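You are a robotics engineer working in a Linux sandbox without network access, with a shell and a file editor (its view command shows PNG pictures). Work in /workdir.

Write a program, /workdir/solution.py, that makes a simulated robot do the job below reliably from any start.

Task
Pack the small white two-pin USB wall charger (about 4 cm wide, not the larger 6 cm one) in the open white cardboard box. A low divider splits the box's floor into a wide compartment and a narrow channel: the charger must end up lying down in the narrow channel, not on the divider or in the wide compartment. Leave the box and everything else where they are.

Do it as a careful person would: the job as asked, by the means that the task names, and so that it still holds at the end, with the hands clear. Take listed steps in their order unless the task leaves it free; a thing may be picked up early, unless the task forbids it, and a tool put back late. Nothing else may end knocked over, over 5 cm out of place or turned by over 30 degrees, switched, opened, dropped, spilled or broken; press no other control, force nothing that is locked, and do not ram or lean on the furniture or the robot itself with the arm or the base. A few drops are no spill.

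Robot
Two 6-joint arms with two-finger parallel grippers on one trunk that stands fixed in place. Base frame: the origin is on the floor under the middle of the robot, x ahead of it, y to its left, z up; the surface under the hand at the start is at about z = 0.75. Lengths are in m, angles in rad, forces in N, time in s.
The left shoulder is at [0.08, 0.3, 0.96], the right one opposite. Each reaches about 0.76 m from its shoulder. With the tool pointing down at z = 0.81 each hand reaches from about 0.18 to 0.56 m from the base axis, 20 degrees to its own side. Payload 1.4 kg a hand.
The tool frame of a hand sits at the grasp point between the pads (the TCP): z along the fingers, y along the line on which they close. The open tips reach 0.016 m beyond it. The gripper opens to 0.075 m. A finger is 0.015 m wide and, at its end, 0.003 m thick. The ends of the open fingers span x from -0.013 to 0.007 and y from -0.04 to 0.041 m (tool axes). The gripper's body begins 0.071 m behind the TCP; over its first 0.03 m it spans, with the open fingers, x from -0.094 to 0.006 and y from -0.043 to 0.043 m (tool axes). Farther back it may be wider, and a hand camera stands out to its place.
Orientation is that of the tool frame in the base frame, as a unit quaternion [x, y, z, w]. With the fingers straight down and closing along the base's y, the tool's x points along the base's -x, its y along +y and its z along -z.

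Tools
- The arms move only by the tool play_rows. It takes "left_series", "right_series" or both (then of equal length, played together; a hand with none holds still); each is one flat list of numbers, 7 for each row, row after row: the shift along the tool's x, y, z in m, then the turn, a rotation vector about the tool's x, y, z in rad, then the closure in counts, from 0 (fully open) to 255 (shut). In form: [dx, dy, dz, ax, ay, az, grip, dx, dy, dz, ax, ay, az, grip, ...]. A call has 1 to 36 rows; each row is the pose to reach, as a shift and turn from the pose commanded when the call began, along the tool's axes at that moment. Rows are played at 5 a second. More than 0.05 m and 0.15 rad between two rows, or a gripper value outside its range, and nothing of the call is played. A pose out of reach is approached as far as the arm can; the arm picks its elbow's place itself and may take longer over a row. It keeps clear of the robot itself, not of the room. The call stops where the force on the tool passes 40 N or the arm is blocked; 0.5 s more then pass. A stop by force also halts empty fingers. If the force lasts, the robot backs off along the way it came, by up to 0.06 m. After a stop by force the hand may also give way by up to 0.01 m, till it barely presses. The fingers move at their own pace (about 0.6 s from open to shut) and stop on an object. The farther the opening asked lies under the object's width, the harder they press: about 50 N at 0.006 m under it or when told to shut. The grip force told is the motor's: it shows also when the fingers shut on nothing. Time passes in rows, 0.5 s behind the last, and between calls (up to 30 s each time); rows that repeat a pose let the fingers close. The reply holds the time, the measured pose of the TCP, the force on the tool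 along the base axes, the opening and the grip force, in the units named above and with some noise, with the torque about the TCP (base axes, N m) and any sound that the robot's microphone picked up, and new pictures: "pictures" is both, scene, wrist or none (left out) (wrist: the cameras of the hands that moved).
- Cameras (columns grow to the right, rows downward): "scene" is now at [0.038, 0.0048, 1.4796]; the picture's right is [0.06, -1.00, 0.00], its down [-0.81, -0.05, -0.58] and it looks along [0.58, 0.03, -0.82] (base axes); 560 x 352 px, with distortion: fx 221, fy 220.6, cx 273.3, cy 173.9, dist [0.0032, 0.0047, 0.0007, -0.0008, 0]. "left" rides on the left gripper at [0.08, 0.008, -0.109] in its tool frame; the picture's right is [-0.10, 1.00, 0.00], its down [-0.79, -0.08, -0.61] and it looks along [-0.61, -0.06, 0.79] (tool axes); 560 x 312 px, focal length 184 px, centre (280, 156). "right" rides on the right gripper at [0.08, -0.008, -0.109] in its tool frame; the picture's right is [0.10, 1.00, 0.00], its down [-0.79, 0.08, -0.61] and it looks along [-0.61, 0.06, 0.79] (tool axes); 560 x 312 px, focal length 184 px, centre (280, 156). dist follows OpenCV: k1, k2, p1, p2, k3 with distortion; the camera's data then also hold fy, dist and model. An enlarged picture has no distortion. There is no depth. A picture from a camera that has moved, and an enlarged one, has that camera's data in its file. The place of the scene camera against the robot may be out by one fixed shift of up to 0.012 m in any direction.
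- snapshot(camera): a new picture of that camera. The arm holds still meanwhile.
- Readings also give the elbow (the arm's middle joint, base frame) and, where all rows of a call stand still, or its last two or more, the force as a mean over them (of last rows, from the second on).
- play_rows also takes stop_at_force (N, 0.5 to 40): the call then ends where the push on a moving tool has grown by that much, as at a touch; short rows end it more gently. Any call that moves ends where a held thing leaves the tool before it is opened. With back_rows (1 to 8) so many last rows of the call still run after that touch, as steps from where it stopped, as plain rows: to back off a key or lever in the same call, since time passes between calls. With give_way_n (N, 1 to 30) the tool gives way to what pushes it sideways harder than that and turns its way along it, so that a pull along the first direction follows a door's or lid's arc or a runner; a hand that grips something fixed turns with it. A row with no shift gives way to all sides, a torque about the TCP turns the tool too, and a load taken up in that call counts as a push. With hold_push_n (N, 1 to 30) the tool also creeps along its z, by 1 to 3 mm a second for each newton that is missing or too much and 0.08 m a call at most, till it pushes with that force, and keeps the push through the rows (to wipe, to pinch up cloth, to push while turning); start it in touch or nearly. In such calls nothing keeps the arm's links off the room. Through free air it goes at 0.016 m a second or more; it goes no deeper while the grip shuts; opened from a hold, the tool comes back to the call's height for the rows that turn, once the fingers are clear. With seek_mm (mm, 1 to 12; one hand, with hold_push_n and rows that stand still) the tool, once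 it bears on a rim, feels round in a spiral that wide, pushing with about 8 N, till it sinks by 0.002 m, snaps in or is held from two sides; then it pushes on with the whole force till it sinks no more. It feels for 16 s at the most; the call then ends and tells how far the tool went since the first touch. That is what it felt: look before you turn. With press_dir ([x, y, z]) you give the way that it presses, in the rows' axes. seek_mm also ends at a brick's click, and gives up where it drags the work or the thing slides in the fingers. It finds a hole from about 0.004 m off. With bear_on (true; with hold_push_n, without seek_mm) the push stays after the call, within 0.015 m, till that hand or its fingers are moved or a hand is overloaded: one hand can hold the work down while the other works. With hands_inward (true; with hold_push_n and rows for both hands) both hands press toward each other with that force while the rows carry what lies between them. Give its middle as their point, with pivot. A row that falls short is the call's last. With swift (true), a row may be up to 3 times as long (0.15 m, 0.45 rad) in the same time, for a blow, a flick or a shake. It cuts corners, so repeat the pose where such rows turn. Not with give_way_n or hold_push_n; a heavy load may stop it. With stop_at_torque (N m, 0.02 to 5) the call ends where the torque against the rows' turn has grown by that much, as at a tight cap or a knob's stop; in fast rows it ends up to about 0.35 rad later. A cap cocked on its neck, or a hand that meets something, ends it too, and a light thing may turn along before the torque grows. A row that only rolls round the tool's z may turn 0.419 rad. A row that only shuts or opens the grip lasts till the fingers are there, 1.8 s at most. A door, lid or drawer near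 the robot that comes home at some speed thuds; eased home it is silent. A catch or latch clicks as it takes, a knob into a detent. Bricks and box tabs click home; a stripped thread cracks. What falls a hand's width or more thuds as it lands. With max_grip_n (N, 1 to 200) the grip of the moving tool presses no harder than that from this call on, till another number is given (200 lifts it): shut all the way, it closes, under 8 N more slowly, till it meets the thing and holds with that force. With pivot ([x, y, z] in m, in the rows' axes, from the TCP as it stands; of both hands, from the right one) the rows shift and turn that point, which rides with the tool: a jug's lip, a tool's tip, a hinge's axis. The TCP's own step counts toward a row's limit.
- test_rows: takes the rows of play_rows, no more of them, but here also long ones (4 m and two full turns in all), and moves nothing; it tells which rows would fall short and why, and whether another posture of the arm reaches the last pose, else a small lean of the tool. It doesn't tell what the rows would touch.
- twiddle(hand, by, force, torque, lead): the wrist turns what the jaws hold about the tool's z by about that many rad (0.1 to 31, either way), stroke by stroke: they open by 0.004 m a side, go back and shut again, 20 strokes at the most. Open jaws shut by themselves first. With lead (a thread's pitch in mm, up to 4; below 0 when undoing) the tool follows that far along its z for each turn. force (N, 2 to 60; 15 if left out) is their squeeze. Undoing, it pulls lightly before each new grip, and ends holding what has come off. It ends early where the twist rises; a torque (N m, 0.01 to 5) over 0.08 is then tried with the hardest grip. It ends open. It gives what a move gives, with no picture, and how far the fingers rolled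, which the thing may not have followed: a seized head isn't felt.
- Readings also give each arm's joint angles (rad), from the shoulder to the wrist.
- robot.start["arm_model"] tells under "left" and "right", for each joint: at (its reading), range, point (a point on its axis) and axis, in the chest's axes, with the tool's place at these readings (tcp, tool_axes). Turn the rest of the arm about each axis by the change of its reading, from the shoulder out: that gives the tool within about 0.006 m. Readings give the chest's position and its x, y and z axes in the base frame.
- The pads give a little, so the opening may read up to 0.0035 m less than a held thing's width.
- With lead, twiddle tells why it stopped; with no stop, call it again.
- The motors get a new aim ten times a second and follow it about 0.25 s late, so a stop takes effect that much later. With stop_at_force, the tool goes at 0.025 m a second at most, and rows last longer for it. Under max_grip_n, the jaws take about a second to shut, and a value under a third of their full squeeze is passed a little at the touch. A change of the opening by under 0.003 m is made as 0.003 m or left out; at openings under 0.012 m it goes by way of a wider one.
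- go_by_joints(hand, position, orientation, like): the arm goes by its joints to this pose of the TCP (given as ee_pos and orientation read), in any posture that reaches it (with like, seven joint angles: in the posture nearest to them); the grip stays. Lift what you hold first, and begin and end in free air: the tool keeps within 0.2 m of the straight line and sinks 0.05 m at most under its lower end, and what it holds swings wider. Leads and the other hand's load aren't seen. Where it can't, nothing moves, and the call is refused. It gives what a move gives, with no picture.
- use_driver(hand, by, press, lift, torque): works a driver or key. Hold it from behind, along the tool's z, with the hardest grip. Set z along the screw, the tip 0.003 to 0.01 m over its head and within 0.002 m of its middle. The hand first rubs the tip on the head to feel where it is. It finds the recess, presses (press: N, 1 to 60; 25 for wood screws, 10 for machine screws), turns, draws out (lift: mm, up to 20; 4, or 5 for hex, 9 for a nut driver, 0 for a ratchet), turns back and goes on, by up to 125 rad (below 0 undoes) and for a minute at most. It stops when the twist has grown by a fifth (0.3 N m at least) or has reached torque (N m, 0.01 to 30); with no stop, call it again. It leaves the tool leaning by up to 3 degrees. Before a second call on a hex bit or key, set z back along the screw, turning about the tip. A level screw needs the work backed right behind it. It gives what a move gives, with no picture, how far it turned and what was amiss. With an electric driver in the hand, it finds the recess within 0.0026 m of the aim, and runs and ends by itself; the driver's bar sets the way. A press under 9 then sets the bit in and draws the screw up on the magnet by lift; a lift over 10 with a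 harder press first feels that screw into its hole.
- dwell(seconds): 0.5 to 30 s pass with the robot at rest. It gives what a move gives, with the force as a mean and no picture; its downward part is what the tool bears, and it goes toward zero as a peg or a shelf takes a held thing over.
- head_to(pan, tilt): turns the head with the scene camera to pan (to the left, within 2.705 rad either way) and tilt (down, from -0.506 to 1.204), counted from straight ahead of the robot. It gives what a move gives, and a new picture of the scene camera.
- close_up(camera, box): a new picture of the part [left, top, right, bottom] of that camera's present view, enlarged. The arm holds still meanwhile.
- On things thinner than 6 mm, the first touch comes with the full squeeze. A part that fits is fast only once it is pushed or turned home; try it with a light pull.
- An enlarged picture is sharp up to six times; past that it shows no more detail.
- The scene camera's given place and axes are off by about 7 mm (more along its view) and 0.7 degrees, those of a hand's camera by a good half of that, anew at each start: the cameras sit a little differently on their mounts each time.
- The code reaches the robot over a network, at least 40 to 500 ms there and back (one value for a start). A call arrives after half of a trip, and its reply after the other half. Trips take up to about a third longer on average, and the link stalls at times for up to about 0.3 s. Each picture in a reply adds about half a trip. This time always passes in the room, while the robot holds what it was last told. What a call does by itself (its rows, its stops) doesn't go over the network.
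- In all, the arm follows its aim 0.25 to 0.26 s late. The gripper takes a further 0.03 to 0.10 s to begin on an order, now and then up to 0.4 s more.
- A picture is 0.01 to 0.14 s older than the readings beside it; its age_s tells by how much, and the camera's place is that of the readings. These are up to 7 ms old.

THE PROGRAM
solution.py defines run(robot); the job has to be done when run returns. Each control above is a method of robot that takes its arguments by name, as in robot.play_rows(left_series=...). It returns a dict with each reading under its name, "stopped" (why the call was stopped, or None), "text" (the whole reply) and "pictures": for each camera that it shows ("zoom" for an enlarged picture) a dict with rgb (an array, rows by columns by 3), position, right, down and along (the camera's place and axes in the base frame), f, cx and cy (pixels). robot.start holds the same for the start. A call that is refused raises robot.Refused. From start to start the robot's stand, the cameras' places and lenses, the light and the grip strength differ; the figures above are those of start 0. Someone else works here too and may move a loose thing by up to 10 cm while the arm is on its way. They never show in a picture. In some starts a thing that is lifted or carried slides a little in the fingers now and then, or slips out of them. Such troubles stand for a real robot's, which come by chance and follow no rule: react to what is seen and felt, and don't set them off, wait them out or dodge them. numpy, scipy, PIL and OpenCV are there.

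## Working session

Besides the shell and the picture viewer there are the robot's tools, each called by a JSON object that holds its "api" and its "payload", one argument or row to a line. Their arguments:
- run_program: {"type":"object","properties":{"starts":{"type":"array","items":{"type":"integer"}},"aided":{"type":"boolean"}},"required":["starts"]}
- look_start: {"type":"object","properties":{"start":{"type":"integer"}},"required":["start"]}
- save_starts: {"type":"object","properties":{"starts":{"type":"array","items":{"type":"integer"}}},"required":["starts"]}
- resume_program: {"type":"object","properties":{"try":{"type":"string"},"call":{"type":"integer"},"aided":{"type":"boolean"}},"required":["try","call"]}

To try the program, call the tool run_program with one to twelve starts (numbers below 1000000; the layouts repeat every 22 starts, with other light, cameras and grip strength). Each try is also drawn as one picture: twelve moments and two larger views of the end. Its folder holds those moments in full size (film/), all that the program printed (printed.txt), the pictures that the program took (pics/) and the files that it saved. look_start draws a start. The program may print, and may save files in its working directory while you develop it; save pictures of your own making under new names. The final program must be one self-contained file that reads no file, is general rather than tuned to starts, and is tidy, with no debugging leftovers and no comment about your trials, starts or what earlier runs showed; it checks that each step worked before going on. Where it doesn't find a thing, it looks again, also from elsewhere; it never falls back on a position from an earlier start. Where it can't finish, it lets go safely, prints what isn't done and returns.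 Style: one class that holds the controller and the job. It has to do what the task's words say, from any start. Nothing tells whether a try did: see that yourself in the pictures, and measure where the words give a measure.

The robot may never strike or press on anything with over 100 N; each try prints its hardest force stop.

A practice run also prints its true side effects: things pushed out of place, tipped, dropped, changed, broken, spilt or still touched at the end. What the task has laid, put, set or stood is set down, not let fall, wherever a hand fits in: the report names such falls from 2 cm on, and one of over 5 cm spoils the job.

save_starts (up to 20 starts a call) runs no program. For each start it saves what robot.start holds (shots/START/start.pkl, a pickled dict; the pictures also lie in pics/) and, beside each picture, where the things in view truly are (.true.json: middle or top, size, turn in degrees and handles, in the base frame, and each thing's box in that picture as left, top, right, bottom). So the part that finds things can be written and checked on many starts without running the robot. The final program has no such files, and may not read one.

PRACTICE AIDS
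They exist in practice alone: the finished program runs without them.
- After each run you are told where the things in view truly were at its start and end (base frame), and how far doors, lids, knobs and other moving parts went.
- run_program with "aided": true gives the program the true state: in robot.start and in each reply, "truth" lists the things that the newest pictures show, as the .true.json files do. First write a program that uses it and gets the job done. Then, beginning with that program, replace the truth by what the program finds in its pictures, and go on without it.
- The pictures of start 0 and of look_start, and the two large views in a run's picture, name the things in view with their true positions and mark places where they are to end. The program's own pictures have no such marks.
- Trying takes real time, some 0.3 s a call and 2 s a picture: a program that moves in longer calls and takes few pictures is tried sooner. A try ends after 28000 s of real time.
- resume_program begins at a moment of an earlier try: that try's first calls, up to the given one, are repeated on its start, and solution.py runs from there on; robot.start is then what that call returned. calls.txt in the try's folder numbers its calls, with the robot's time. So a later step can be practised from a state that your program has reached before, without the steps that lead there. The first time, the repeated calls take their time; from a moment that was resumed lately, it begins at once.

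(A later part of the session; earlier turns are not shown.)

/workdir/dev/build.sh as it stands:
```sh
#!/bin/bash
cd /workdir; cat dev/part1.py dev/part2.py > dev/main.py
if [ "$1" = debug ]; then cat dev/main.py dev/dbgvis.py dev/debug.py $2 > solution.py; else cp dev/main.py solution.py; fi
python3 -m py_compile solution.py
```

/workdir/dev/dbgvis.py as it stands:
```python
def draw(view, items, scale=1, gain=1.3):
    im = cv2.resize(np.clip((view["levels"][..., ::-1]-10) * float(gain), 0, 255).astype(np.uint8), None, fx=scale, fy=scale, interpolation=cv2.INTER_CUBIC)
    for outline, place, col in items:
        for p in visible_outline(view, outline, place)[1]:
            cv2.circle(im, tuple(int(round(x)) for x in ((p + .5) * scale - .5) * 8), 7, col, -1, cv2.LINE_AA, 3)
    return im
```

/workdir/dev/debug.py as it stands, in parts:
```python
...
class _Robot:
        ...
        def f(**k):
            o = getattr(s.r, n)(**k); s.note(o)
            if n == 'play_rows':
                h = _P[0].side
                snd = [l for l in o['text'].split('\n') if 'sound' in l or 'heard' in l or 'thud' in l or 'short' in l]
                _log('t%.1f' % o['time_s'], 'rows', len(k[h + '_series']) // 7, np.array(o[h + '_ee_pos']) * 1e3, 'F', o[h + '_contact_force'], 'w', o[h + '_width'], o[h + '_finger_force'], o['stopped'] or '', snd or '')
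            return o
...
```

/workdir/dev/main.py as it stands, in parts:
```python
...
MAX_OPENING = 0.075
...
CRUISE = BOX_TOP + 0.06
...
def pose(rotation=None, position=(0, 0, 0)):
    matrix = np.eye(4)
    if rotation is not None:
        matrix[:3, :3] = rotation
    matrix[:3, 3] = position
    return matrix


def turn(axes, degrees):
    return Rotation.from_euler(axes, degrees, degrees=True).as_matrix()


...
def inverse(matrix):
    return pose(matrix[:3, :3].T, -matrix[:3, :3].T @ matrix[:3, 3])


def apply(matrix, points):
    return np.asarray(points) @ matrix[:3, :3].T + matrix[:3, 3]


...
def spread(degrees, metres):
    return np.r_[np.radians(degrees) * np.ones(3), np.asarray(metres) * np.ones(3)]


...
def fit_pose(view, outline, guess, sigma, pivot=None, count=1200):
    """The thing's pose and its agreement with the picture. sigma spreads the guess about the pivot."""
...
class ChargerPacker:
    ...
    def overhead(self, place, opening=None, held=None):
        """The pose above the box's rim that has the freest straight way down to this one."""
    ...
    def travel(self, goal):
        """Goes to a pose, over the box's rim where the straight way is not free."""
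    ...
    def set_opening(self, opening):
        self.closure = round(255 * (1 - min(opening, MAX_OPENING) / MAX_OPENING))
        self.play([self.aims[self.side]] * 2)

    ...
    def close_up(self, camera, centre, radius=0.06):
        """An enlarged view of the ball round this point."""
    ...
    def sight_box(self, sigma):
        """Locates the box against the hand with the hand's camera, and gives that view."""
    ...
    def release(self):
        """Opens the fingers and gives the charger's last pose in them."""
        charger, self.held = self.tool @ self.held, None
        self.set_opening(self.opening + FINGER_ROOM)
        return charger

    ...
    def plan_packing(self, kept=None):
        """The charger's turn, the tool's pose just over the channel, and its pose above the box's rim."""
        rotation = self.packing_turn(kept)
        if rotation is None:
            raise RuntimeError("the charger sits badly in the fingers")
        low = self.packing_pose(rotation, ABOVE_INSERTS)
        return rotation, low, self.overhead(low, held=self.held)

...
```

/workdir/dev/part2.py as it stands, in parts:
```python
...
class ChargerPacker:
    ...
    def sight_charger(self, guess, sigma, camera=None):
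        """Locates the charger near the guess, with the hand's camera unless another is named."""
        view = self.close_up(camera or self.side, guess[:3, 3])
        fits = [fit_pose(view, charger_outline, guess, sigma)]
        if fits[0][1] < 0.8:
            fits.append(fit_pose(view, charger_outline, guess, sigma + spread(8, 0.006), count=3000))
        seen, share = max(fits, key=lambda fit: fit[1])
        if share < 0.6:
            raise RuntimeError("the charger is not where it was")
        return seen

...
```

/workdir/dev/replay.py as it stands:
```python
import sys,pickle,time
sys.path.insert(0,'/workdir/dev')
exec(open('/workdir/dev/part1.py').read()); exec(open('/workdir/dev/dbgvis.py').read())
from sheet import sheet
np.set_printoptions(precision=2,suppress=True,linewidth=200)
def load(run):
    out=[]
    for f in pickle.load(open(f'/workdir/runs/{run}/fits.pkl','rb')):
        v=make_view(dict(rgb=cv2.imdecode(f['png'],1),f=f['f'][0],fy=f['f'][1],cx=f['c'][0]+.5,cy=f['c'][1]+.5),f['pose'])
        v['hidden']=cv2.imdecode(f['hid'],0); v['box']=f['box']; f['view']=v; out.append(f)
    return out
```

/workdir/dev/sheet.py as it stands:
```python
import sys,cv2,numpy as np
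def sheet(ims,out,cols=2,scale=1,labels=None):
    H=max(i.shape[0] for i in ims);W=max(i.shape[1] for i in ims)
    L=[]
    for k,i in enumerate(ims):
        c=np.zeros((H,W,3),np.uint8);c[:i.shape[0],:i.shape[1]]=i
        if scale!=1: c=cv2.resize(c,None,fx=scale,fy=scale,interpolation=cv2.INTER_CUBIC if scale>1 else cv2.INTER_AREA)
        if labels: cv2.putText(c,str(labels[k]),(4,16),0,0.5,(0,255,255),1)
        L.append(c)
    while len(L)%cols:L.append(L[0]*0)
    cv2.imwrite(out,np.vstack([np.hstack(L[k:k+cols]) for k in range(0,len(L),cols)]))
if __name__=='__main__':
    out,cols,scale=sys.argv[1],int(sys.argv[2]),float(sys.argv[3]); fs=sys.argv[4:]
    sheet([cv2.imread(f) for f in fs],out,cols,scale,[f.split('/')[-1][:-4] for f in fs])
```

```bash
cd /workdir && sed -n '/> pack/,/> travel.*x/p' runs/010_start0/dbg.txt | grep -v -e '^t.*rows 1 ' | cut -c1-165 | head -42; echo =====; sed -n '/> pack/,$p' runs/010_start9/dbg.txt | grep -v -e '^t.*rows 1 ' | cut -c1-165; grep -h cpu runs/010*/dbg.txt | sort | tr '\n' ' '; grep -h 'thud\|sound' runs/010*/dbg.txt | head
```

```text
> pack
> travel
t25.5 rows 15 [563.3 -69.9 962.3] F [-12.2, -2.2, -3.7] w 0.0413 50.2  
    miss [-0.5  0.6  0. ][-2. -1. -4.]
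  fit 9 box 0.98 [-1.1 -0.  -1.3][ 6.4 -8.4  4.3] 
t28.3 rows 8 [572.7 -69.6 861.8] F [-12.1, -2.5, -0.6] w 0.0413 49.9  
    miss [-0.1  0.2 -0. ][-1.4 -1.4 -2.2]
  fit 10 box 0.95 [-0.3  0.4  0.1][-4.4  2.5 -2. ] 
  fit 11 cha 0.70 [-2.1  0.1 -0.3][0.  0.2 0.3] inbox [ 8.5 83.6 92.2] [  1.8   1.6 179.6] TRUE [ 8.1 84.2 92.2] yaw 1 tilt 89 z[0.83, 0.854]
  fit 11 cha 0.88 [-15.7   2.9   3.4][-0.5  1.4 -4.2] inbox [ 7.8 84.8 87.7] [  15.4   -1.  -176.6] TRUE [ 8.1 84.2 92.2] yaw 1 tilt 89 z[0.83, 0.854]
t31.1 rows 4 [568.4 -57.3 806.2] F [3.6, -0.1, -0.7] w 0.0413 50.0  
    miss [-0.4  1.  -0.3][ -2.6  -1.2 -11.6]
    settled [-0.   0.6  0.6][ 0.2 -0.2 -1.8]
  fit 12 box 0.92 [-0.3  0.   0.3][-1.2 -6.8  4.1] 
  fit 13 cha 0.93 [-0.1  0.2  0.8][-0.1  0.7 -0.3] inbox [  7.7 109.7  40.8] [  -0.1   -0.8 -178.9] TRUE [  7.  103.5  46.2] yaw -3 tilt 89 z[0.78, 0.813]
    settled [-0.3  2.2  1.6][-1.5 -0.7 -2.5]
  fit 14 box 0.96 [-0.2  0.  -0.2][ 1.4 -0.7  0.2] 
  fit 15 cha 0.84 [-0.1  0.4  0.3][-0.1  0.  -0.1] inbox [  2.2 102.3  44. ] [   0.2   -2.6 -177.9] TRUE [ 3.4 96.5 49.8] yaw -2 tilt 91 z[0.784, 0.817]
    settled [-0.2  2.1  2.2][-0.9  0.6  1. ]
  fit 16 box 0.89 [ 0.  -0.   0.3][1.2 0.8 0.2] 
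  fit 17 cha 0.82 [-0.1 -0.1 -0.2][ 0.1 -0.1  0. ] inbox [  3.9 102.2  47.3] [   0.4   -2.1 -178.3] TRUE [ 6.4 96.6 54. ] yaw -2 tilt 90 z[0.787, 0.82]
t42.6 rows 4 [577.5 -61.2 809. ] F [1.2, -0.8, 5.2] w 0.0413 49.9  
    miss [ 1.3 -1.4  0.3][ 5.9  1.6 13.2]
  fit 18 box 0.97 [0.4 0.1 0. ][-2.4  4.1 -2.2] 
!! pack RuntimeError('the charger did not go down into the channel')
> travel
t45.2 rows 7 [574.8 -82.2 961.2] F [0.7, 0.7, -3.0] w 0.0413 49.7  
    miss [-0.6  0.8 -0.3][ 1.2 -1.4 -7.3]
> find_box
  fit 19 box 0.97 [ 0.1 -0.2 -0.2][17.3 -7.3  0.3] 
  fit 19 box 0.70 [ 0.1 -0.1 -0.1][17.1 -7.1  0. ] 
  fit 20 cha 0.89 [-0.2 -0.4  0.4][0.1 0.  0.2] inbox [ -4.5  86.6 187.9] [  -0.2    0.9 -179.7] TRUE [ 11.3  79.5 191.3] yaw -4 tilt 88 z[0.923, 0.958]
> pack
> travel
t49.1 rows 2 [585.2 -83.8 961.7] F [-12.4, -2.0, -3.7] w 0.0413 49.5  
    miss [-0.3  0.8  0.2][ 0.5 -0.1 -6.8]
  fit 21 box 0.95 [ 0.5 -0.6 -0.8][-14.9  10.   -1.4] 
t51.7 rows 7 [569.  -63.  865.7] F [-0.5, -0.9, 1.8] w 0.0413 49.7  
    miss [-0.   0.2  0.1][-0.8 -1.  -0.5]
  fit 22 box 0.97 [-0.6  0.3  0.4][-0.9  1.5  1.3] 
  fit 23 cha 0.71 [ 1.3  2.8 -0.9][0.3 0.1 1.1] inbox [ 6.8 94.1 92. ] [  5.3  -2.8 178.8] TRUE [ 5.5 93.1 96.3] yaw -5 tilt 88 z[0.83, 0.861]
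  fit 23 cha 0.61 [-1.1  1.8 -3.9][ 1.   0.3 -0. ] inbox [ 7.5 94.3 90.9] [  7.7  -1.7 175.7] TRUE [ 5.5 93.1 96.3] yaw -5 tilt 88 z[0.83, 0.861]
=====
> pack
> travel
t31.0 rows 15 [570.1 -68.6 956.4] F [-4.6, -1.3, -2.2] w 0.0411 50.6  
    miss [-0.9  1.3 -0.2][-0.1 -2.  -9.3]
  fit 9 box 0.98 [-1.6 -0.1  0.3][  6.4 -10.    5. ] 
t34.3 rows 8 [574.8 -66.4 858.6] F [-8.7, -2.6, 0.3] w 0.0411 51.0  
    miss [-0.1  0.4 -0. ][-1.6 -0.3 -4.9]
  fit 10 box 0.95 [-0.6  0.5  0.6][-3.2  2.4 -0.4] 
  fit 11 cha 0.87 [-0.5  0.2  0.1][ 0.2 -1.   0.2] inbox [ 7.7 83.2 88.2] [ -0.7   1.1 179.5] TRUE [ 8.1 84.  90.2] yaw 0 tilt 89 z[0.828, 0.852]
t37.5 rows 4 [574.1 -46.3 816.2] F [-12.5, -3.9, 0.3] w 0.0411 51.3  
    miss [-0.3  0.  -0.1][-0.7  0.4 -0.7]
    settled [-0.3  0.  -0.1][-0.7  0.4 -0.7]
  fit 12 box 0.80 [0.6 0.1 0. ][-0.1  1.3 -1. ] 
  fit 13 cha 0.93 [0.3 0.2 0.2][-0.  0. -0.] inbox [  5.8 102.2  45.7] [  0.6  -0.1 180. ] TRUE [  6.1 103.1  47. ] yaw 1 tilt 90 z[0.785, 0.809]
t40.8 rows 4 [575.1 -46.6 789.1] F [0.5, -0.3, 1.2] w 0.0411 51.2  
    miss [-0.3  0.1 -0.1][ 0.4 -0.7 -1.8]
  fit 14 box 0.91 [-0.3 -0.1 -0.3][-2.  -3.3  1.1] 
    settled [-0.1  0.3  0.3][1.7 1.3 1.4]
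t46.0 rows 2 [574.8 -50.8 787.1] F [2.7, 0.2, 0.0] w 0.0571 0.1  
t48.2 rows 7 [573.3 -61.9 861.9] F [12.1, 3.1, 0.1] w 0.0571 0.1  
    miss [-0.2  0.4 -0. ][ 0.2 -1.1 -0.7]
  fit 15 box 0.91 [ 0.2 -0.1 -0.3][ 1.6  1.  -0.3] 
  fit 16 cha 0.73 [-5.4  0.6 -0.3][ 0.3  0.6 -1.2] inbox [  6.4 101.2  15.2] [  5.4  -0.4 180. ] TRUE [  6.2 101.   15. ] yaw 0 tilt 90 z[0.754, 0.777]
  fit 16 cha 0.78 [-30.8   1.2   0.6][ 0.9 13.7 -2.9] inbox [  6.4 114.3  13.5] [  30.8   -0.  -179.2] TRUE [  6.2 101.   15. ] yaw 0 tilt 90 z[0.754, 0.777]
< pack cpu 4.2
> confirm
!! confirm RuntimeError('the charger does not lie flat in the channel')
> stand_clear
> travel
t55.8 rows 24 [ 337.6 -298.5  891. ] F [0.2, -1.7, 1.4] w 0.0571 0.1  
    miss [ 0.1  0.1 -0. ][-1.2  1.3 -2.3]
t57.2 rows 2 [ 337.6 -298.5  891. ] F [-1.8, -0.6, 0.5] w 0.075 0.1  
> find_box
  fit 17 box 0.95 [-0.1 -0.1  0. ][-2.7  3.5 -0.9] 
  fit 17 box 0.73 [ 0.3 -0.   0.2][-3.1  4.9 -0.5] 
> find_charger
> choose_grip
> pick
t65.9 rows 2 [ 337.6 -298.5  891. ] F [-1.0, -1.2, 1.5] w 0.039 0.0  
> travel
t70.3 rows 18 [ 383.5 -564.8  846.8] F [-0.2, 1.3, 0.0] w 0.039 0.0  
    miss [ 0.2  0.3 -0.3][-2.4  0.2 -2.2]
  fit 19 cha 0.74 [ 1.3  6.2 15.4][ -4.1 -11.7   7.1] inbox [-158.1 -439.3   27.5] [ 83.7   0.8 -84.7] TRUE [  6.2 101.   15. ] yaw 0 tilt 90 z[0.754, 0.777]
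  fit 19 cha 0.79 [12.   5.2 15.9][ -4.  -12.1   7.1] inbox [-158.  -439.7   27.5] [ 83.7  11.5 -84.8] TRUE [  6.2 101.   15. ] yaw 0 tilt 90 z[0.754, 0.777]
t73.0 rows 4 [ 387.2 -588.5  818.9] F [-7.1, 7.8, -0.2] w 0.039 0.0  
    miss [-0.1  0.1 -0.2][-2.7  0.4 -0.4]
    settled [-0.4 -0.3 -0.2][-0.6  0.3 -1.9]
  fit 20 cha 0.57 [ 0.2 -1.4  0.2][ 8.7  5.6 -1.5] inbox [-146.  -425.2   17.5] [ 91.4   0.1 -84. ] TRUE [  6.2 101.   15. ] yaw 0 tilt 90 z[0.754, 0.777]
  fit 20 cha 0.56 [ 1.7 -0.9  2. ][-11.5 -16.1 -16.4] inbox [-165.1 -447.8    2.6] [ 91.    1.6 -82.1] TRUE [  6.2 101.   15. ] yaw 0 tilt 90 z[0.754, 0.777]
!! pick RuntimeError('the charger is not where it was')
> stand_clear
> travel
t81.0 rows 16 [ 337.8 -300.4  905.3] F [-1.2, -1.4, -1.0] w 0.039 0.1  
    miss [ 0.1  0.1 -0.1][-1.  -0.6  0.2]
t82.5 rows 2 [ 337.6 -299.2  905.4] F [1.8, -0.7, -0.7] w 0.075 0.0  
> find_box
  fit 21 box 0.96 [-0.1 -0.  -0. ][-2.9 19.7 -0.3] 
  fit 21 box 0.73 [0.3 0.  0.2][-3.4 21.2  0.2] 
> find_charger
< find_charger cpu 8.4
> choose_grip
> stand_clear
!! choose_grip RuntimeError('there is no room to grip the charger')
> stand_clear
> find_box
  fit 27 box 0.96 [-0.  0. -0.][-0.4  0.3  0.2] 
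  fit 27 box 0.73 [0.3 0.  0.2][-0.7  1.6  0.8] 
> stand_clear
> find_charger
> stand_clear
< find_charger cpu 8.4 < pack cpu 4.2 < pack cpu 5.1 < pack cpu 5.3 < pack cpu 5.9 < pack cpu 6.0 < pack cpu 7.5 
```

```bash
cd /workdir/runs && python3 ../dev/sheet.py /tmp/s.png 3 1.1 010_start0/fit008* 010_start0/fit011* 010_start0/fit013* 010_start0/fit023* 010_start9/fit016* 010_start9/fit018* 010_start9/fit019* 010_start9/fit026* $(ls 010_start9/fit*cha* | tail -1)
```

```text
(no output)
```

View /tmp/s.png

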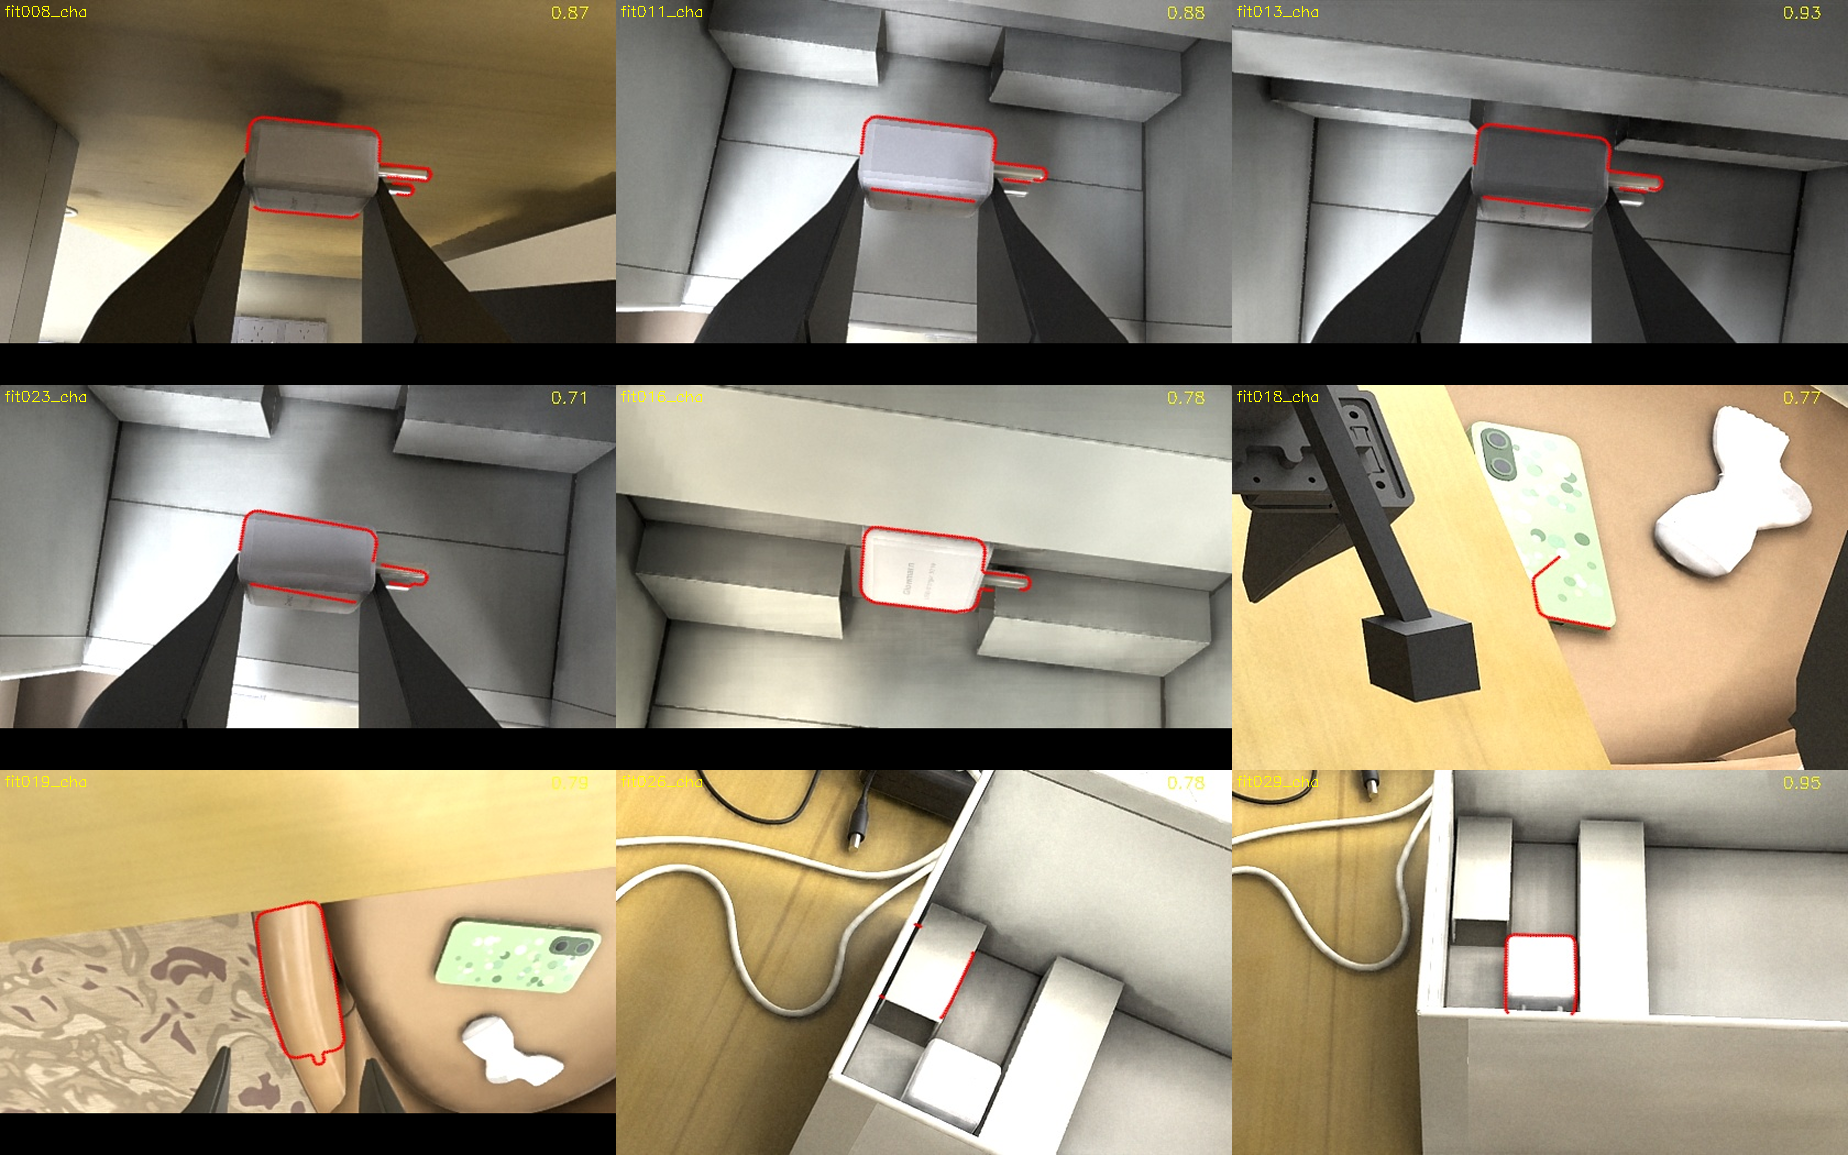

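```bash
cd /workdir && sed -i 's/if fits\[0\]\[1\] < 0.8:/if fits[0][1] < 0.6:/' dev/part2.py && dev/build.sh debug
```

```text
(no output)
```

{"api": "run_program", "payload": {
  "starts": [100,101,102,103,104,105,106,107]
}}

```text
start 100: the program ran to its end; ended at 54 s after 39 calls; force stops 0; side effects: none; picture: runs/011_start100/film.png
truly, at the start (base frame, m): small USB charger middle [0.331, -0.05, 0.761], turned -90.0 degrees; narrow box compartment top [0.567, -0.051, 0.753], turned -93.0 degrees; white box middle [0.562, -0.15, 0.825], turned -93.0 degrees; thick USB cable middle [0.67, 0.066, 0.759]; battery charger cord middle [0.771, 0.102, 0.761]; battery charger plug middle [0.739, 0.049, 0.755], turned 100.0 degrees
truly, at the end (base frame, m): small USB charger middle [0.562, -0.05, 0.765], turned -93.0 degrees; narrow box compartment top [0.567, -0.051, 0.753], turned -93.0 degrees; white box middle [0.562, -0.15, 0.825], turned -93.0 degrees; thick USB cable middle [0.67, 0.066, 0.759]; battery charger cord middle [0.771, 0.102, 0.761]
The charger lies in the narrow channel.

start 101: the program ran to its end; ended at 60 s after 44 calls; force stops 0; side effects: none; picture: runs/011_start101/film.png
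truly, at the start (base frame, m): small USB charger middle [0.331, 0.05, 0.761], turned -90.0 degrees; narrow box compartment top [0.567, 0.049, 0.753], turned -93.0 degrees; white box middle [0.562, -0.05, 0.825], turned -93.0 degrees; thick USB cable middle [0.67, 0.166, 0.759]; long USB cable USB-C plug middle [0.734, -0.196, 0.755], turned -153.0 degrees; battery charger cord middle [0.771, 0.202, 0.761]; cotton bud sachet middle [0.783, -0.181, 0.762], turned -34.0 degrees
truly, at the end (base frame, m): small USB charger middle [0.563, 0.049, 0.765], turned -92.0 degrees; narrow box compartment top [0.567, 0.049, 0.753], turned -93.0 degrees; thick USB cable middle [0.67, 0.166, 0.759]; white box middle [0.562, -0.05, 0.825], turned -93.0 degrees; battery charger plug middle [0.739, 0.149, 0.755], turned 100.0 degrees; battery charger cord middle [0.771, 0.202, 0.761]
The charger lies in the narrow channel.

start 102: the program ran to its end; ended at 49 s after 38 calls; force stops 0; side effects: none; picture: runs/011_start102/film.png
truly, at the start (base frame, m): small USB charger middle [0.331, 0.0, 0.761], turned -90.0 degrees; narrow box compartment top [0.567, -0.001, 0.753], turned -93.0 degrees; white box middle [0.562, -0.1, 0.825], turned -93.0 degrees; thick USB cable middle [0.67, 0.116, 0.759]; cotton bud sachet middle [0.783, -0.231, 0.762], turned -34.0 degrees; battery charger cord middle [0.771, 0.152, 0.761]
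truly, at the end (base frame, m): small USB charger middle [0.563, -0.001, 0.765], turned -93.0 degrees; narrow box compartment top [0.567, -0.001, 0.753], turned -93.0 degrees; white box middle [0.563, -0.1, 0.825], turned -93.0 degrees; thick USB cable middle [0.67, 0.116, 0.759]; battery charger plug middle [0.739, 0.099, 0.755], turned 100.0 degrees; battery charger cord middle [0.771, 0.152, 0.761]
The charger lies in the narrow channel.

start 103: the program ran to its end; ended at 54 s after 41 calls; force stops 0; side effects: none; picture: runs/011_start103/film.png
truly, at the start (base frame, m): small USB charger middle [0.331, 0.05, 0.761], turned -90.0 degrees; narrow box compartment top [0.567, 0.049, 0.753], turned -93.0 degrees; white box middle [0.562, -0.05, 0.825], turned -93.0 degrees; thick USB cable middle [0.67, 0.166, 0.759]; battery charger plug middle [0.739, 0.149, 0.755], turned 100.0 degrees; battery charger cord middle [0.771, 0.202, 0.761]; cotton bud sachet middle [0.783, -0.181, 0.762], turned -34.0 degrees
truly, at the end (base frame, m): small USB charger middle [0.562, 0.05, 0.765], turned -91.0 degrees; narrow box compartment top [0.567, 0.049, 0.753], turned -93.0 degrees; thick USB cable middle [0.67, 0.166, 0.759]; white box middle [0.562, -0.05, 0.825], turned -93.0 degrees; battery charger plug middle [0.739, 0.149, 0.755], turned 100.0 degrees; battery charger cord middle [0.771, 0.202, 0.761]
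The charger lies in the narrow channel.

start 104: the program ran to its end; ended at 60 s after 40 calls; force stops 0; side effects: none; picture: runs/011_start104/film.png
truly, at the start (base frame, m): small USB charger middle [0.331, 0.0, 0.761], turned -90.0 degrees; narrow box compartment top [0.567, -0.001, 0.753], turned -93.0 degrees; white box middle [0.562, -0.1, 0.825], turned -93.0 degrees; thick USB cable middle [0.67, 0.116, 0.759]; cotton bud sachet middle [0.783, -0.231, 0.762], turned -34.0 degrees; battery charger plug middle [0.739, 0.099, 0.755], turned 100.0 degrees; battery charger cord middle [0.771, 0.152, 0.761]
truly, at the end (base frame, m): small USB charger middle [0.563, -0.002, 0.765], turned -92.0 degrees; narrow box compartment top [0.567, -0.002, 0.753], turned -93.0 degrees; white box middle [0.562, -0.101, 0.825], turned -93.0 degrees; thick USB cable middle [0.67, 0.116, 0.759]; battery charger plug middle [0.739, 0.099, 0.755], turned 100.0 degrees; battery charger cord middle [0.771, 0.152, 0.761]
The charger lies in the narrow channel.

start 105: the program ran to its end; ended at 71 s after 44 calls; force stops 0; side effects: none; picture: runs/011_start105/film.png
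truly, at the start (base frame, m): small USB charger middle [0.331, 0.05, 0.761], turned -90.0 degrees; narrow box compartment top [0.567, 0.049, 0.753], turned -93.0 degrees; white box middle [0.562, -0.05, 0.825], turned -93.0 degrees; thick USB cable middle [0.67, 0.166, 0.759]; long USB cable USB-C plug middle [0.734, -0.196, 0.755], turned -153.0 degrees; battery charger cord middle [0.771, 0.202, 0.761]; cotton bud sachet middle [0.783, -0.181, 0.762], turned -34.0 degrees
truly, at the end (base frame, m): small USB charger middle [0.561, 0.05, 0.765], turned -93.0 degrees; narrow box compartment top [0.567, 0.049, 0.753], turned -93.0 degrees; thick USB cable middle [0.67, 0.166, 0.759]; white box middle [0.563, -0.05, 0.825], turned -93.0 degrees; battery charger plug middle [0.739, 0.149, 0.755], turned 100.0 degrees; battery charger cord middle [0.771, 0.202, 0.761]
The charger lies in the narrow channel.

start 106: the program ran to its end; ended at 54 s after 43 calls; force stops 0; side effects: none; picture: runs/011_start106/film.png
truly, at the start (base frame, m): small USB charger middle [0.331, 0.0, 0.761], turned -90.0 degrees; narrow box compartment top [0.567, -0.001, 0.753], turned -93.0 degrees; white box middle [0.562, -0.1, 0.825], turned -93.0 degrees; thick USB cable middle [0.67, 0.116, 0.759]; cotton bud sachet middle [0.783, -0.231, 0.762], turned -34.0 degrees; battery charger plug middle [0.739, 0.099, 0.755], turned 100.0 degrees; battery charger cord middle [0.771, 0.152, 0.761]
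truly, at the end (base frame, m): small USB charger middle [0.564, -0.002, 0.765], turned -92.0 degrees; narrow box compartment top [0.567, -0.001, 0.753], turned -93.0 degrees; white box middle [0.562, -0.101, 0.825], turned -93.0 degrees; thick USB cable middle [0.67, 0.116, 0.759]; battery charger plug middle [0.739, 0.099, 0.755], turned 100.0 degrees; battery charger cord middle [0.771, 0.152, 0.761]
The charger lies in the narrow channel.

start 107: the program ran to its end; ended at 67 s after 38 calls; force stops 0; side effects: none; picture: runs/011_start107/film.png
truly, at the start (base frame, m): small USB charger middle [0.331, 0.0, 0.761], turned -90.0 degrees; narrow box compartment top [0.567, -0.001, 0.753], turned -93.0 degrees; white box middle [0.562, -0.1, 0.825], turned -93.0 degrees; thick USB cable middle [0.67, 0.116, 0.759]; cotton bud sachet middle [0.783, -0.231, 0.762], turned -34.0 degrees; battery charger plug middle [0.739, 0.099, 0.755], turned 100.0 degrees; battery charger cord middle [0.771, 0.152, 0.761]
truly, at the end (base frame, m): small USB charger middle [0.563, -0.002, 0.765], turned -92.0 degrees; narrow box compartment top [0.567, -0.002, 0.753], turned -93.0 degrees; white box middle [0.562, -0.101, 0.825], turned -93.0 degrees; thick USB cable middle [0.67, 0.116, 0.759]; battery charger plug middle [0.739, 0.099, 0.755], turned 100.0 degrees; battery charger cord middle [0.771, 0.152, 0.761]
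The charger lies in the narrow channel.
```

```bash
cd /workdir && mkdir -p keep && cp dev/part1.py keep/part1_011.py && cp dev/part2.py keep/part2_011.py; for d in runs/01[01]_*; do echo "$d: first $(grep -m1 'cha' <(sed -n '/> pick/,$p' $d/dbg.txt) | cut -c12-52) | w $(grep -o 'w 0.04[0-9]*' $d/dbg.txt | sort -u | tr '\n' ' ') | load $(sed -n '/> pack/,/> confirm/p' $d/dbg.txt | grep -m1 ' cha' | cut -c13-55) | shares $(grep ' cha ' $d/dbg.txt | awk '{printf "%s ", substr($4,3)}')"; done
```

```text
runs/010_start0: first  0.87 [ 2.6 -2.  -1. ][-18.   15.1   6.4] | w w 0.0413  | load  0.70 [-2.1  0.1 -0.3][0.  0.2 0.3] inbox [ | shares 87 85 88 87 70 88 93 84 82 89 71 61 95 93 95 79 71 99 
runs/010_start10: first  0.90 [ 0.4  1.1 -1.6][ 5.7  1.1 -2.6] in | w w 0.0409 w 0.0412  | load  0.77 [-0.8 -1.1 -0.4][ 0.7 -0.7 -2.1] inbo | shares 90 93 93 92 95 77 78 80 80 83 95 87 
runs/010_start11: first  0.95 [-0.4  0.7 -0.2][  3.2 -20.8  -5.8] | w w 0.041 w 0.0412  | load  0.82 [-2.2 -0.7  0.2][ 0.4 -0.8 -2.3] inbo | shares 95 87 86 85 82 92 85 90 
runs/010_start4: first  0.90 [ 1.3 -0.1  0.5][  5.5 -14.1  -1.3] | w w 0.0412  | load  0.86 [ 1.4 -0.3 -0.6][-0.1  3.2 -1.4] inbo | shares 90 85 82 90 86 71 71 65 71 82 87 95 76 87 
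runs/010_start6: first  0.88 [ 0.7  2.2 -2.1][-15.9  -1.7  -1.4] | w w 0.041 w 0.0413  | load  0.93 [-0.1 -1.3 -0.2][ 0.4 -0.8 -0.9] inbo | shares 88 90 97 90 93 85 83 91 
runs/010_start7: first  0.81 [-0.8  2.3  0.4][-9.6 -4.2 -2.9] in | w w 0.0412  | load  0.74 [-0.6  0.2  0.4][-0.1 -0.4  0. ] inbo | shares 81 85 85 96 74 74 85 82 94 97 
runs/010_start8: first  0.84 [ 3.6 -2.3  1.7][ 5.6 30.8  8.8] in | w w 0.0411  | load  0.73 [-2.3 -0.  -0.4][0.  0.1 0.3] inbox [ | shares 84 84 83 79 82 91 73 78 86 91 91 84 86 
runs/010_start9: first  0.85 [ 1.7 -3.4  0.1][4.3 1.8 5.6] inbox | w w 0.0411  | load  0.87 [-0.5  0.2  0.1][ 0.2 -1.   0.2] inbo | shares 85 88 94 84 87 93 73 78 74 79 57 56 
runs/011_start100: first  0.75 [ 0.5  0.6 -2.4][-10.2  -8.7   3.3] | w w 0.041  | load  0.73 [-1.8  0.1 -0.7][0.1 0.3 0.3] inbox [ | shares 75 84 87 89 73 88 81 91 
runs/011_start101: first  0.77 [ 3.8  0.1 -1.1][-3.3  5.9  9.4] in | w w 0.041 w 0.0413  | load  0.81 [-0.8  0.   0.2][ 0.1 -0.6  0.2] inbo | shares 77 89 93 91 81 87 90 98 96 
runs/011_start102: first  0.93 [-0.7 -1.   1.1][ 2.2 -6.3 -2.7] in | w w 0.041  | load  0.86 [-0.2  0.1  0.3][-0.2  0.5 -0.3] inbo | shares 93 91 90 86 86 86 99 77 
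runs/011_start103: first  0.80 [-2.   3.2 -0.3][-1.8 -7.8 -8.8] in | w w 0.0409 w 0.0412  | load  0.79 [-0.8 -0.8  0.1][ 0.2 -0.1 -0.8] inbo | shares 80 81 88 82 79 84 72 97 93 
runs/011_start104: first  0.85 [ 0.8 -4.   5.2][4.8 7.4 1.1] inbox | w w 0.0411  | load  0.86 [0.  0.2 0.4][-0.1  0.3 -0.1] inbox [ | shares 85 84 89 92 86 76 92 79 
runs/011_start105: first  0.80 [ 2.2  1.9 -2.1][7.2 9.6 4.7] inbox | w w 0.0411  | load  0.97 [-1.3 -1.3  2. ][-0.4 -0.4  0. ] inbo | shares 80 89 88 81 79 72 97 79 83 00 
runs/011_start106: first  0.76 [-0.3  4.  -2.8][ -1.8 -19.6  -6.9] | w w 0.0412  | load  0.92 [-0.3  0.   0.1][ 0.  -0.3  0.1] inbo | shares 76 85 91 89 92 94 96 97 98 
runs/011_start107: first  0.91 [0.2 1.  1.7][ 5.2 -3.9 -4.5] inbox | w w 0.0411  | load  0.86 [-0.   0.1  0.3][-0.1  0.3 -0.2] inbo | shares 91 81 93 86 86 75 96 83 
```

```bash
cd /workdir && cat > dev/sc_data.py <<'EOF'


def _setup(p):
    rng = np.random.default_rng(int(p.robot.start['pictures']['scene']['rgb'].sum()))
    def pack():
        e = p.plan_packing()[2]
        e = pose(position=(rng.uniform(-.06, 0), rng.uniform(-.10, .02), -.01)) @ e
        p.travel(e); p.release(); p.set_opening(MAX_OPENING)
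        for y in (0.04, -0.07):
            p.travel(p.overhead(p.box @ pose(turn("xz", (180, -90)), (0, y, CRUISE))))
            p.sight_box(spread(3, 0.012))
            c, b = _TR['small USB charger'], _TR['white box']
            r = apply(inverse(pose(turn('z', b['yaw'] + 90), np.subtract(b['centre'], (0, 0, .075)))), c['centre'])
            g = p.box @ pose(position=r)
            fit_pose(p.close_up(p.side, g[:3, 3]), charger_outline, g, spread(.1, .0001))
        return True
    p.pack = pack; p.confirm = lambda c: True
EOF
dev/build.sh debug dev/sc_data.py
```

```text
(no output)
```

{"api": "run_program", "payload": {
  "starts": [12,14,15,16,17,18],
  "aided": true
}}

```text
start 12: the program ran to its end; ended at 42 s after 26 calls; force stops 0; side effects: small charger was dropped, not set down; small USB charger was let fall 16 cm into its place; picture: runs/012_start12/film.png
truly, at the start (base frame, m): small USB charger middle [0.331, -0.05, 0.761], turned -90.0 degrees; narrow box compartment top [0.567, -0.051, 0.753], turned -93.0 degrees; white box middle [0.562, -0.15, 0.825], turned -93.0 degrees; thick USB cable middle [0.67, 0.066, 0.759]; camera base middle [0.734, -0.044, 0.76], turned -128.0 degrees; battery charger cord middle [0.771, 0.102, 0.761]; battery charger plug middle [0.739, 0.049, 0.755], turned 100.0 degrees
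truly, at the end (base frame, m): small USB charger middle [0.538, -0.134, 0.765], turned -88.0 degrees; narrow box compartment top [0.567, -0.051, 0.753], turned -93.0 degrees; white box middle [0.562, -0.15, 0.825], turned -93.0 degrees; cotton bud sachet middle [0.783, -0.281, 0.762], turned -34.0 degrees; camera base middle [0.734, -0.044, 0.76], turned -128.0 degrees; bluish dental kit sachet middle [0.822, -0.162, 0.79], turned -37.0 degrees; comb sachet middle [0.828, -0.123, 0.79], turned -57.0 degrees; battery pack middle [0.818, -0.142, 0.764], turned -46.0 degrees; comb middle [0.829, -0.211, 0.752], turned 132.0 degrees; toner bottle middle [0.793, -0.059, 0.764], turned 127.0 degrees; thick USB cable middle [0.67, 0.066, 0.759]; thick USB cable USB-A plug middle [0.786, 0.01, 0.784], turned -44.0 degrees; battery charger plug middle [0.739, 0.049, 0.755], turned 100.0 degrees; face towel pack middle [0.895, -0.227, 0.783], turned -1.0 degrees; battery charger middle [0.793, 0.019, 0.765], turned 178.0 degrees; long USB cable middle [0.896, -0.222, 0.773]
The charger lies in the narrow channel.

start 14: the program ran to its end; ended at 39 s after 26 calls; force stops 0; side effects: small charger was dropped, not set down; small USB charger was let fall 14 cm into its place; picture: runs/012_start14/film.png
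truly, at the start (base frame, m): small USB charger middle [0.331, 0.0, 0.761], turned -90.0 degrees; white box middle [0.562, -0.1, 0.825], turned -93.0 degrees; thick USB cable middle [0.67, 0.116, 0.759]; cotton bud sachet middle [0.783, -0.231, 0.762], turned -34.0 degrees; battery charger cord middle [0.771, 0.152, 0.761]
truly, at the end (base frame, m): small USB charger middle [0.53, -0.023, 0.787], turned -149.0 degrees; narrow box compartment top [0.567, -0.001, 0.753], turned -93.0 degrees; white box middle [0.562, -0.1, 0.825], turned -93.0 degrees; cotton bud sachet middle [0.783, -0.231, 0.762], turned -34.0 degrees; bluish dental kit sachet middle [0.822, -0.112, 0.79], turned -37.0 degrees; comb sachet middle [0.828, -0.073, 0.79], turned -57.0 degrees; toner bottle middle [0.793, -0.009, 0.764], turned 127.0 degrees; comb middle [0.829, -0.161, 0.752], turned 132.0 degrees; thick USB cable middle [0.67, 0.116, 0.759]; battery charger middle [0.793, 0.069, 0.765], turned 178.0 degrees; face towel pack middle [0.895, -0.177, 0.783], turned -1.0 degrees; long USB cable middle [0.896, -0.172, 0.773]; large USB charger middle [0.901, -0.179, 0.763], turned 1.0 degrees; plain dental kit sachet middle [0.882, -0.016, 0.773], turned -66.0 degrees; tube cap middle [0.84, 0.069, 0.763], turned -78.0 degrees; battery charger cord middle [0.771, 0.152, 0.761]
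The charger lies in the narrow channel.

start 15: the program ran to its end; ended at 40 s after 24 calls; force stops 0; side effects: small charger was dropped, not set down; small USB charger was let fall 17 cm into its place; picture: runs/012_start15/film.png
truly, at the start (base frame, m): small USB charger middle [0.331, 0.05, 0.761], turned -90.0 degrees; narrow box compartment top [0.567, 0.049, 0.753], turned -93.0 degrees; white box middle [0.562, -0.05, 0.825], turned -93.0 degrees; thick USB cable middle [0.67, 0.166, 0.759]; battery charger plug middle [0.739, 0.149, 0.755], turned 100.0 degrees; battery charger cord middle [0.771, 0.202, 0.761]; cotton bud sachet middle [0.783, -0.181, 0.762], turned -34.0 degrees; thick USB cable USB-A plug middle [0.786, 0.11, 0.784], turned -44.0 degrees
truly, at the end (base frame, m): small USB charger middle [0.533, -0.104, 0.765], turned -106.0 degrees; narrow box compartment top [0.567, 0.049, 0.753], turned -93.0 degrees; white box middle [0.562, -0.05, 0.825], turned -93.0 degrees; cotton bud sachet middle [0.783, -0.181, 0.762], turned -34.0 degrees; bluish dental kit sachet middle [0.822, -0.062, 0.79], turned -37.0 degrees; comb sachet middle [0.828, -0.023, 0.79], turned -57.0 degrees; thick USB cable middle [0.67, 0.166, 0.759]; comb middle [0.829, -0.111, 0.752], turned 132.0 degrees; thick USB cable USB-A plug middle [0.786, 0.11, 0.784], turned -44.0 degrees; battery charger plug middle [0.739, 0.149, 0.755], turned 100.0 degrees; battery charger middle [0.793, 0.119, 0.765], turned 178.0 degrees; face towel pack middle [0.895, -0.127, 0.783], turned -1.0 degrees; long USB cable middle [0.896, -0.122, 0.773]; large USB charger middle [0.901, -0.129, 0.763], turned 1.0 degrees; plain dental kit sachet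 middle [0.882, 0.034, 0.773], turned -66.0 degrees; tube cap middle [0.84, 0.119, 0.763], turned -78.0 degrees
The charger lies in the narrow channel.

start 16: the program ran to its end; ended at 34 s after 27 calls; force stops 0; side effects: small charger was dropped, not set down; small USB charger was let fall 14 cm into its place; picture: runs/012_start16/film.png
truly, at the start (base frame, m): small USB charger middle [0.331, 0.0, 0.761], turned -90.0 degrees; narrow box compartment top [0.567, -0.001, 0.753], turned -93.0 degrees; white box middle [0.562, -0.1, 0.825], turned -93.0 degrees; thick USB cable middle [0.67, 0.116, 0.759]; cotton bud sachet middle [0.783, -0.231, 0.762], turned -34.0 degrees; battery charger cord middle [0.771, 0.152, 0.761]
truly, at the end (base frame, m): small USB charger middle [0.548, -0.027, 0.787], turned -107.0 degrees; narrow box compartment top [0.567, -0.001, 0.753], turned -93.0 degrees; white box middle [0.562, -0.1, 0.825], turned -93.0 degrees; cotton bud sachet middle [0.783, -0.231, 0.762], turned -34.0 degrees; bluish dental kit sachet middle [0.822, -0.112, 0.79], turned -37.0 degrees; comb sachet middle [0.828, -0.073, 0.79], turned -57.0 degrees; comb middle [0.829, -0.161, 0.752], turned 132.0 degrees; toner bottle middle [0.793, -0.009, 0.764], turned 127.0 degrees; thick USB cable middle [0.67, 0.116, 0.759]; face towel pack middle [0.895, -0.177, 0.783], turned -1.0 degrees; long USB cable middle [0.896, -0.172, 0.773]; battery charger middle [0.793, 0.069, 0.765], turned 178.0 degrees; large USB charger middle [0.901, -0.179, 0.763], turned 1.0 degrees; plain dental kit sachet middle [0.882, -0.016, 0.773], turned -66.0 degrees; tube cap middle [0.84, 0.069, 0.763], turned -78.0 degrees; battery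 charger cord middle [0.771, 0.152, 0.761]
The charger lies in the narrow channel.

start 17: the program ran to its end; ended at 42 s after 28 calls; force stops 0; side effects: small charger was dropped, not set down; small USB charger was let fall 15 cm into its place; picture: runs/012_start17/film.png
truly, at the start (base frame, m): small USB charger middle [0.331, 0.05, 0.761], turned -90.0 degrees; narrow box compartment top [0.567, 0.049, 0.753], turned -93.0 degrees; white box middle [0.562, -0.05, 0.825], turned -93.0 degrees; thick USB cable middle [0.67, 0.166, 0.759]; battery charger plug middle [0.739, 0.149, 0.755], turned 100.0 degrees; battery charger cord middle [0.771, 0.202, 0.761]; cotton bud sachet middle [0.783, -0.181, 0.762], turned -34.0 degrees
truly, at the end (base frame, m): small USB charger middle [0.588, -0.046, 0.773], turned 5.0 degrees; narrow box compartment top [0.567, 0.049, 0.753], turned -93.0 degrees; white box middle [0.563, -0.05, 0.825], turned -93.0 degrees; cotton bud sachet middle [0.783, -0.181, 0.762], turned -34.0 degrees; bluish dental kit sachet middle [0.822, -0.062, 0.79], turned -37.0 degrees; thick USB cable middle [0.67, 0.166, 0.759]; comb sachet middle [0.828, -0.023, 0.79], turned -57.0 degrees; comb middle [0.829, -0.111, 0.752], turned 132.0 degrees; toner bottle middle [0.793, 0.041, 0.764], turned 127.0 degrees; face towel pack middle [0.895, -0.127, 0.783], turned -1.0 degrees; battery charger plug middle [0.739, 0.149, 0.755], turned 100.0 degrees; long USB cable middle [0.896, -0.122, 0.773]; battery charger middle [0.793, 0.119, 0.765], turned 178.0 degrees; large USB charger middle [0.901, -0.129, 0.763], turned 1.0 degrees; plain dental kit sachet middle [0.882, 0.034, 0.773], turned -66.0 degrees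; battery charger cord middle [0.771, 0.202, 0.761]
The charger lies in the narrow channel.

start 18: the program ran to its end; ended at 37 s after 26 calls; force stops 0; side effects: small charger was dropped, not set down; small USB charger was let fall 13 cm into its place; picture: runs/012_start18/film.png
truly, at the start (base frame, m): small USB charger middle [0.331, 0.0, 0.761], turned -90.0 degrees; narrow box compartment top [0.567, -0.001, 0.753], turned -93.0 degrees; white box middle [0.562, -0.1, 0.825], turned -93.0 degrees; thick USB cable middle [0.67, 0.116, 0.759]; battery charger cord middle [0.771, 0.152, 0.761]
truly, at the end (base frame, m): small USB charger middle [0.536, -0.047, 0.787], turned -88.0 degrees; narrow box compartment top [0.567, -0.001, 0.753], turned -93.0 degrees; white box middle [0.562, -0.1, 0.825], turned -93.0 degrees; cotton bud sachet middle [0.783, -0.231, 0.762], turned -34.0 degrees; bluish dental kit sachet middle [0.822, -0.112, 0.79], turned -37.0 degrees; comb sachet middle [0.828, -0.073, 0.79], turned -57.0 degrees; comb middle [0.829, -0.161, 0.752], turned 132.0 degrees; toner bottle middle [0.793, -0.009, 0.764], turned 127.0 degrees; thick USB cable middle [0.67, 0.116, 0.759]; battery charger middle [0.793, 0.069, 0.765], turned 178.0 degrees; face towel pack middle [0.895, -0.177, 0.783], turned -1.0 degrees; long USB cable middle [0.896, -0.172, 0.773]; large USB charger middle [0.901, -0.179, 0.763], turned 1.0 degrees; plain dental kit sachet middle [0.882, -0.016, 0.773], turned -66.0 degrees; tube cap middle [0.84, 0.069, 0.763], turned -78.0 degrees; battery charger cord middle [0.771, 0.152, 0.761]
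The charger lies in the narrow channel.
```

```bash
cd /workdir; cat > /tmp/t.py <<'EOF'
exec(open('/workdir/dev/replay.py').read())
ims=[]
for s in (12,14,15,16,17,18):
    F=load(f'012_start{s}')[-4:]
    ims+=[draw(f['view'],[],gain=1) for f in F]; print([round(f['share'],2) for f in F])
sheet(ims,'/tmp/s.png',4,.8)
EOF
python3 /tmp/t.py
```

```text
[0.95, 0.33, 0.82, 0.41]
[0.95, 0.23, 0.96, 0.3]
[0.99, 0.13, 0.97, 0.18]
[0.94, 0.15, 0.95, 0.11]
[0.99, 0.15, 0.88, 0.14]
[0.96, 0.33, 0.92, 0.21]
```

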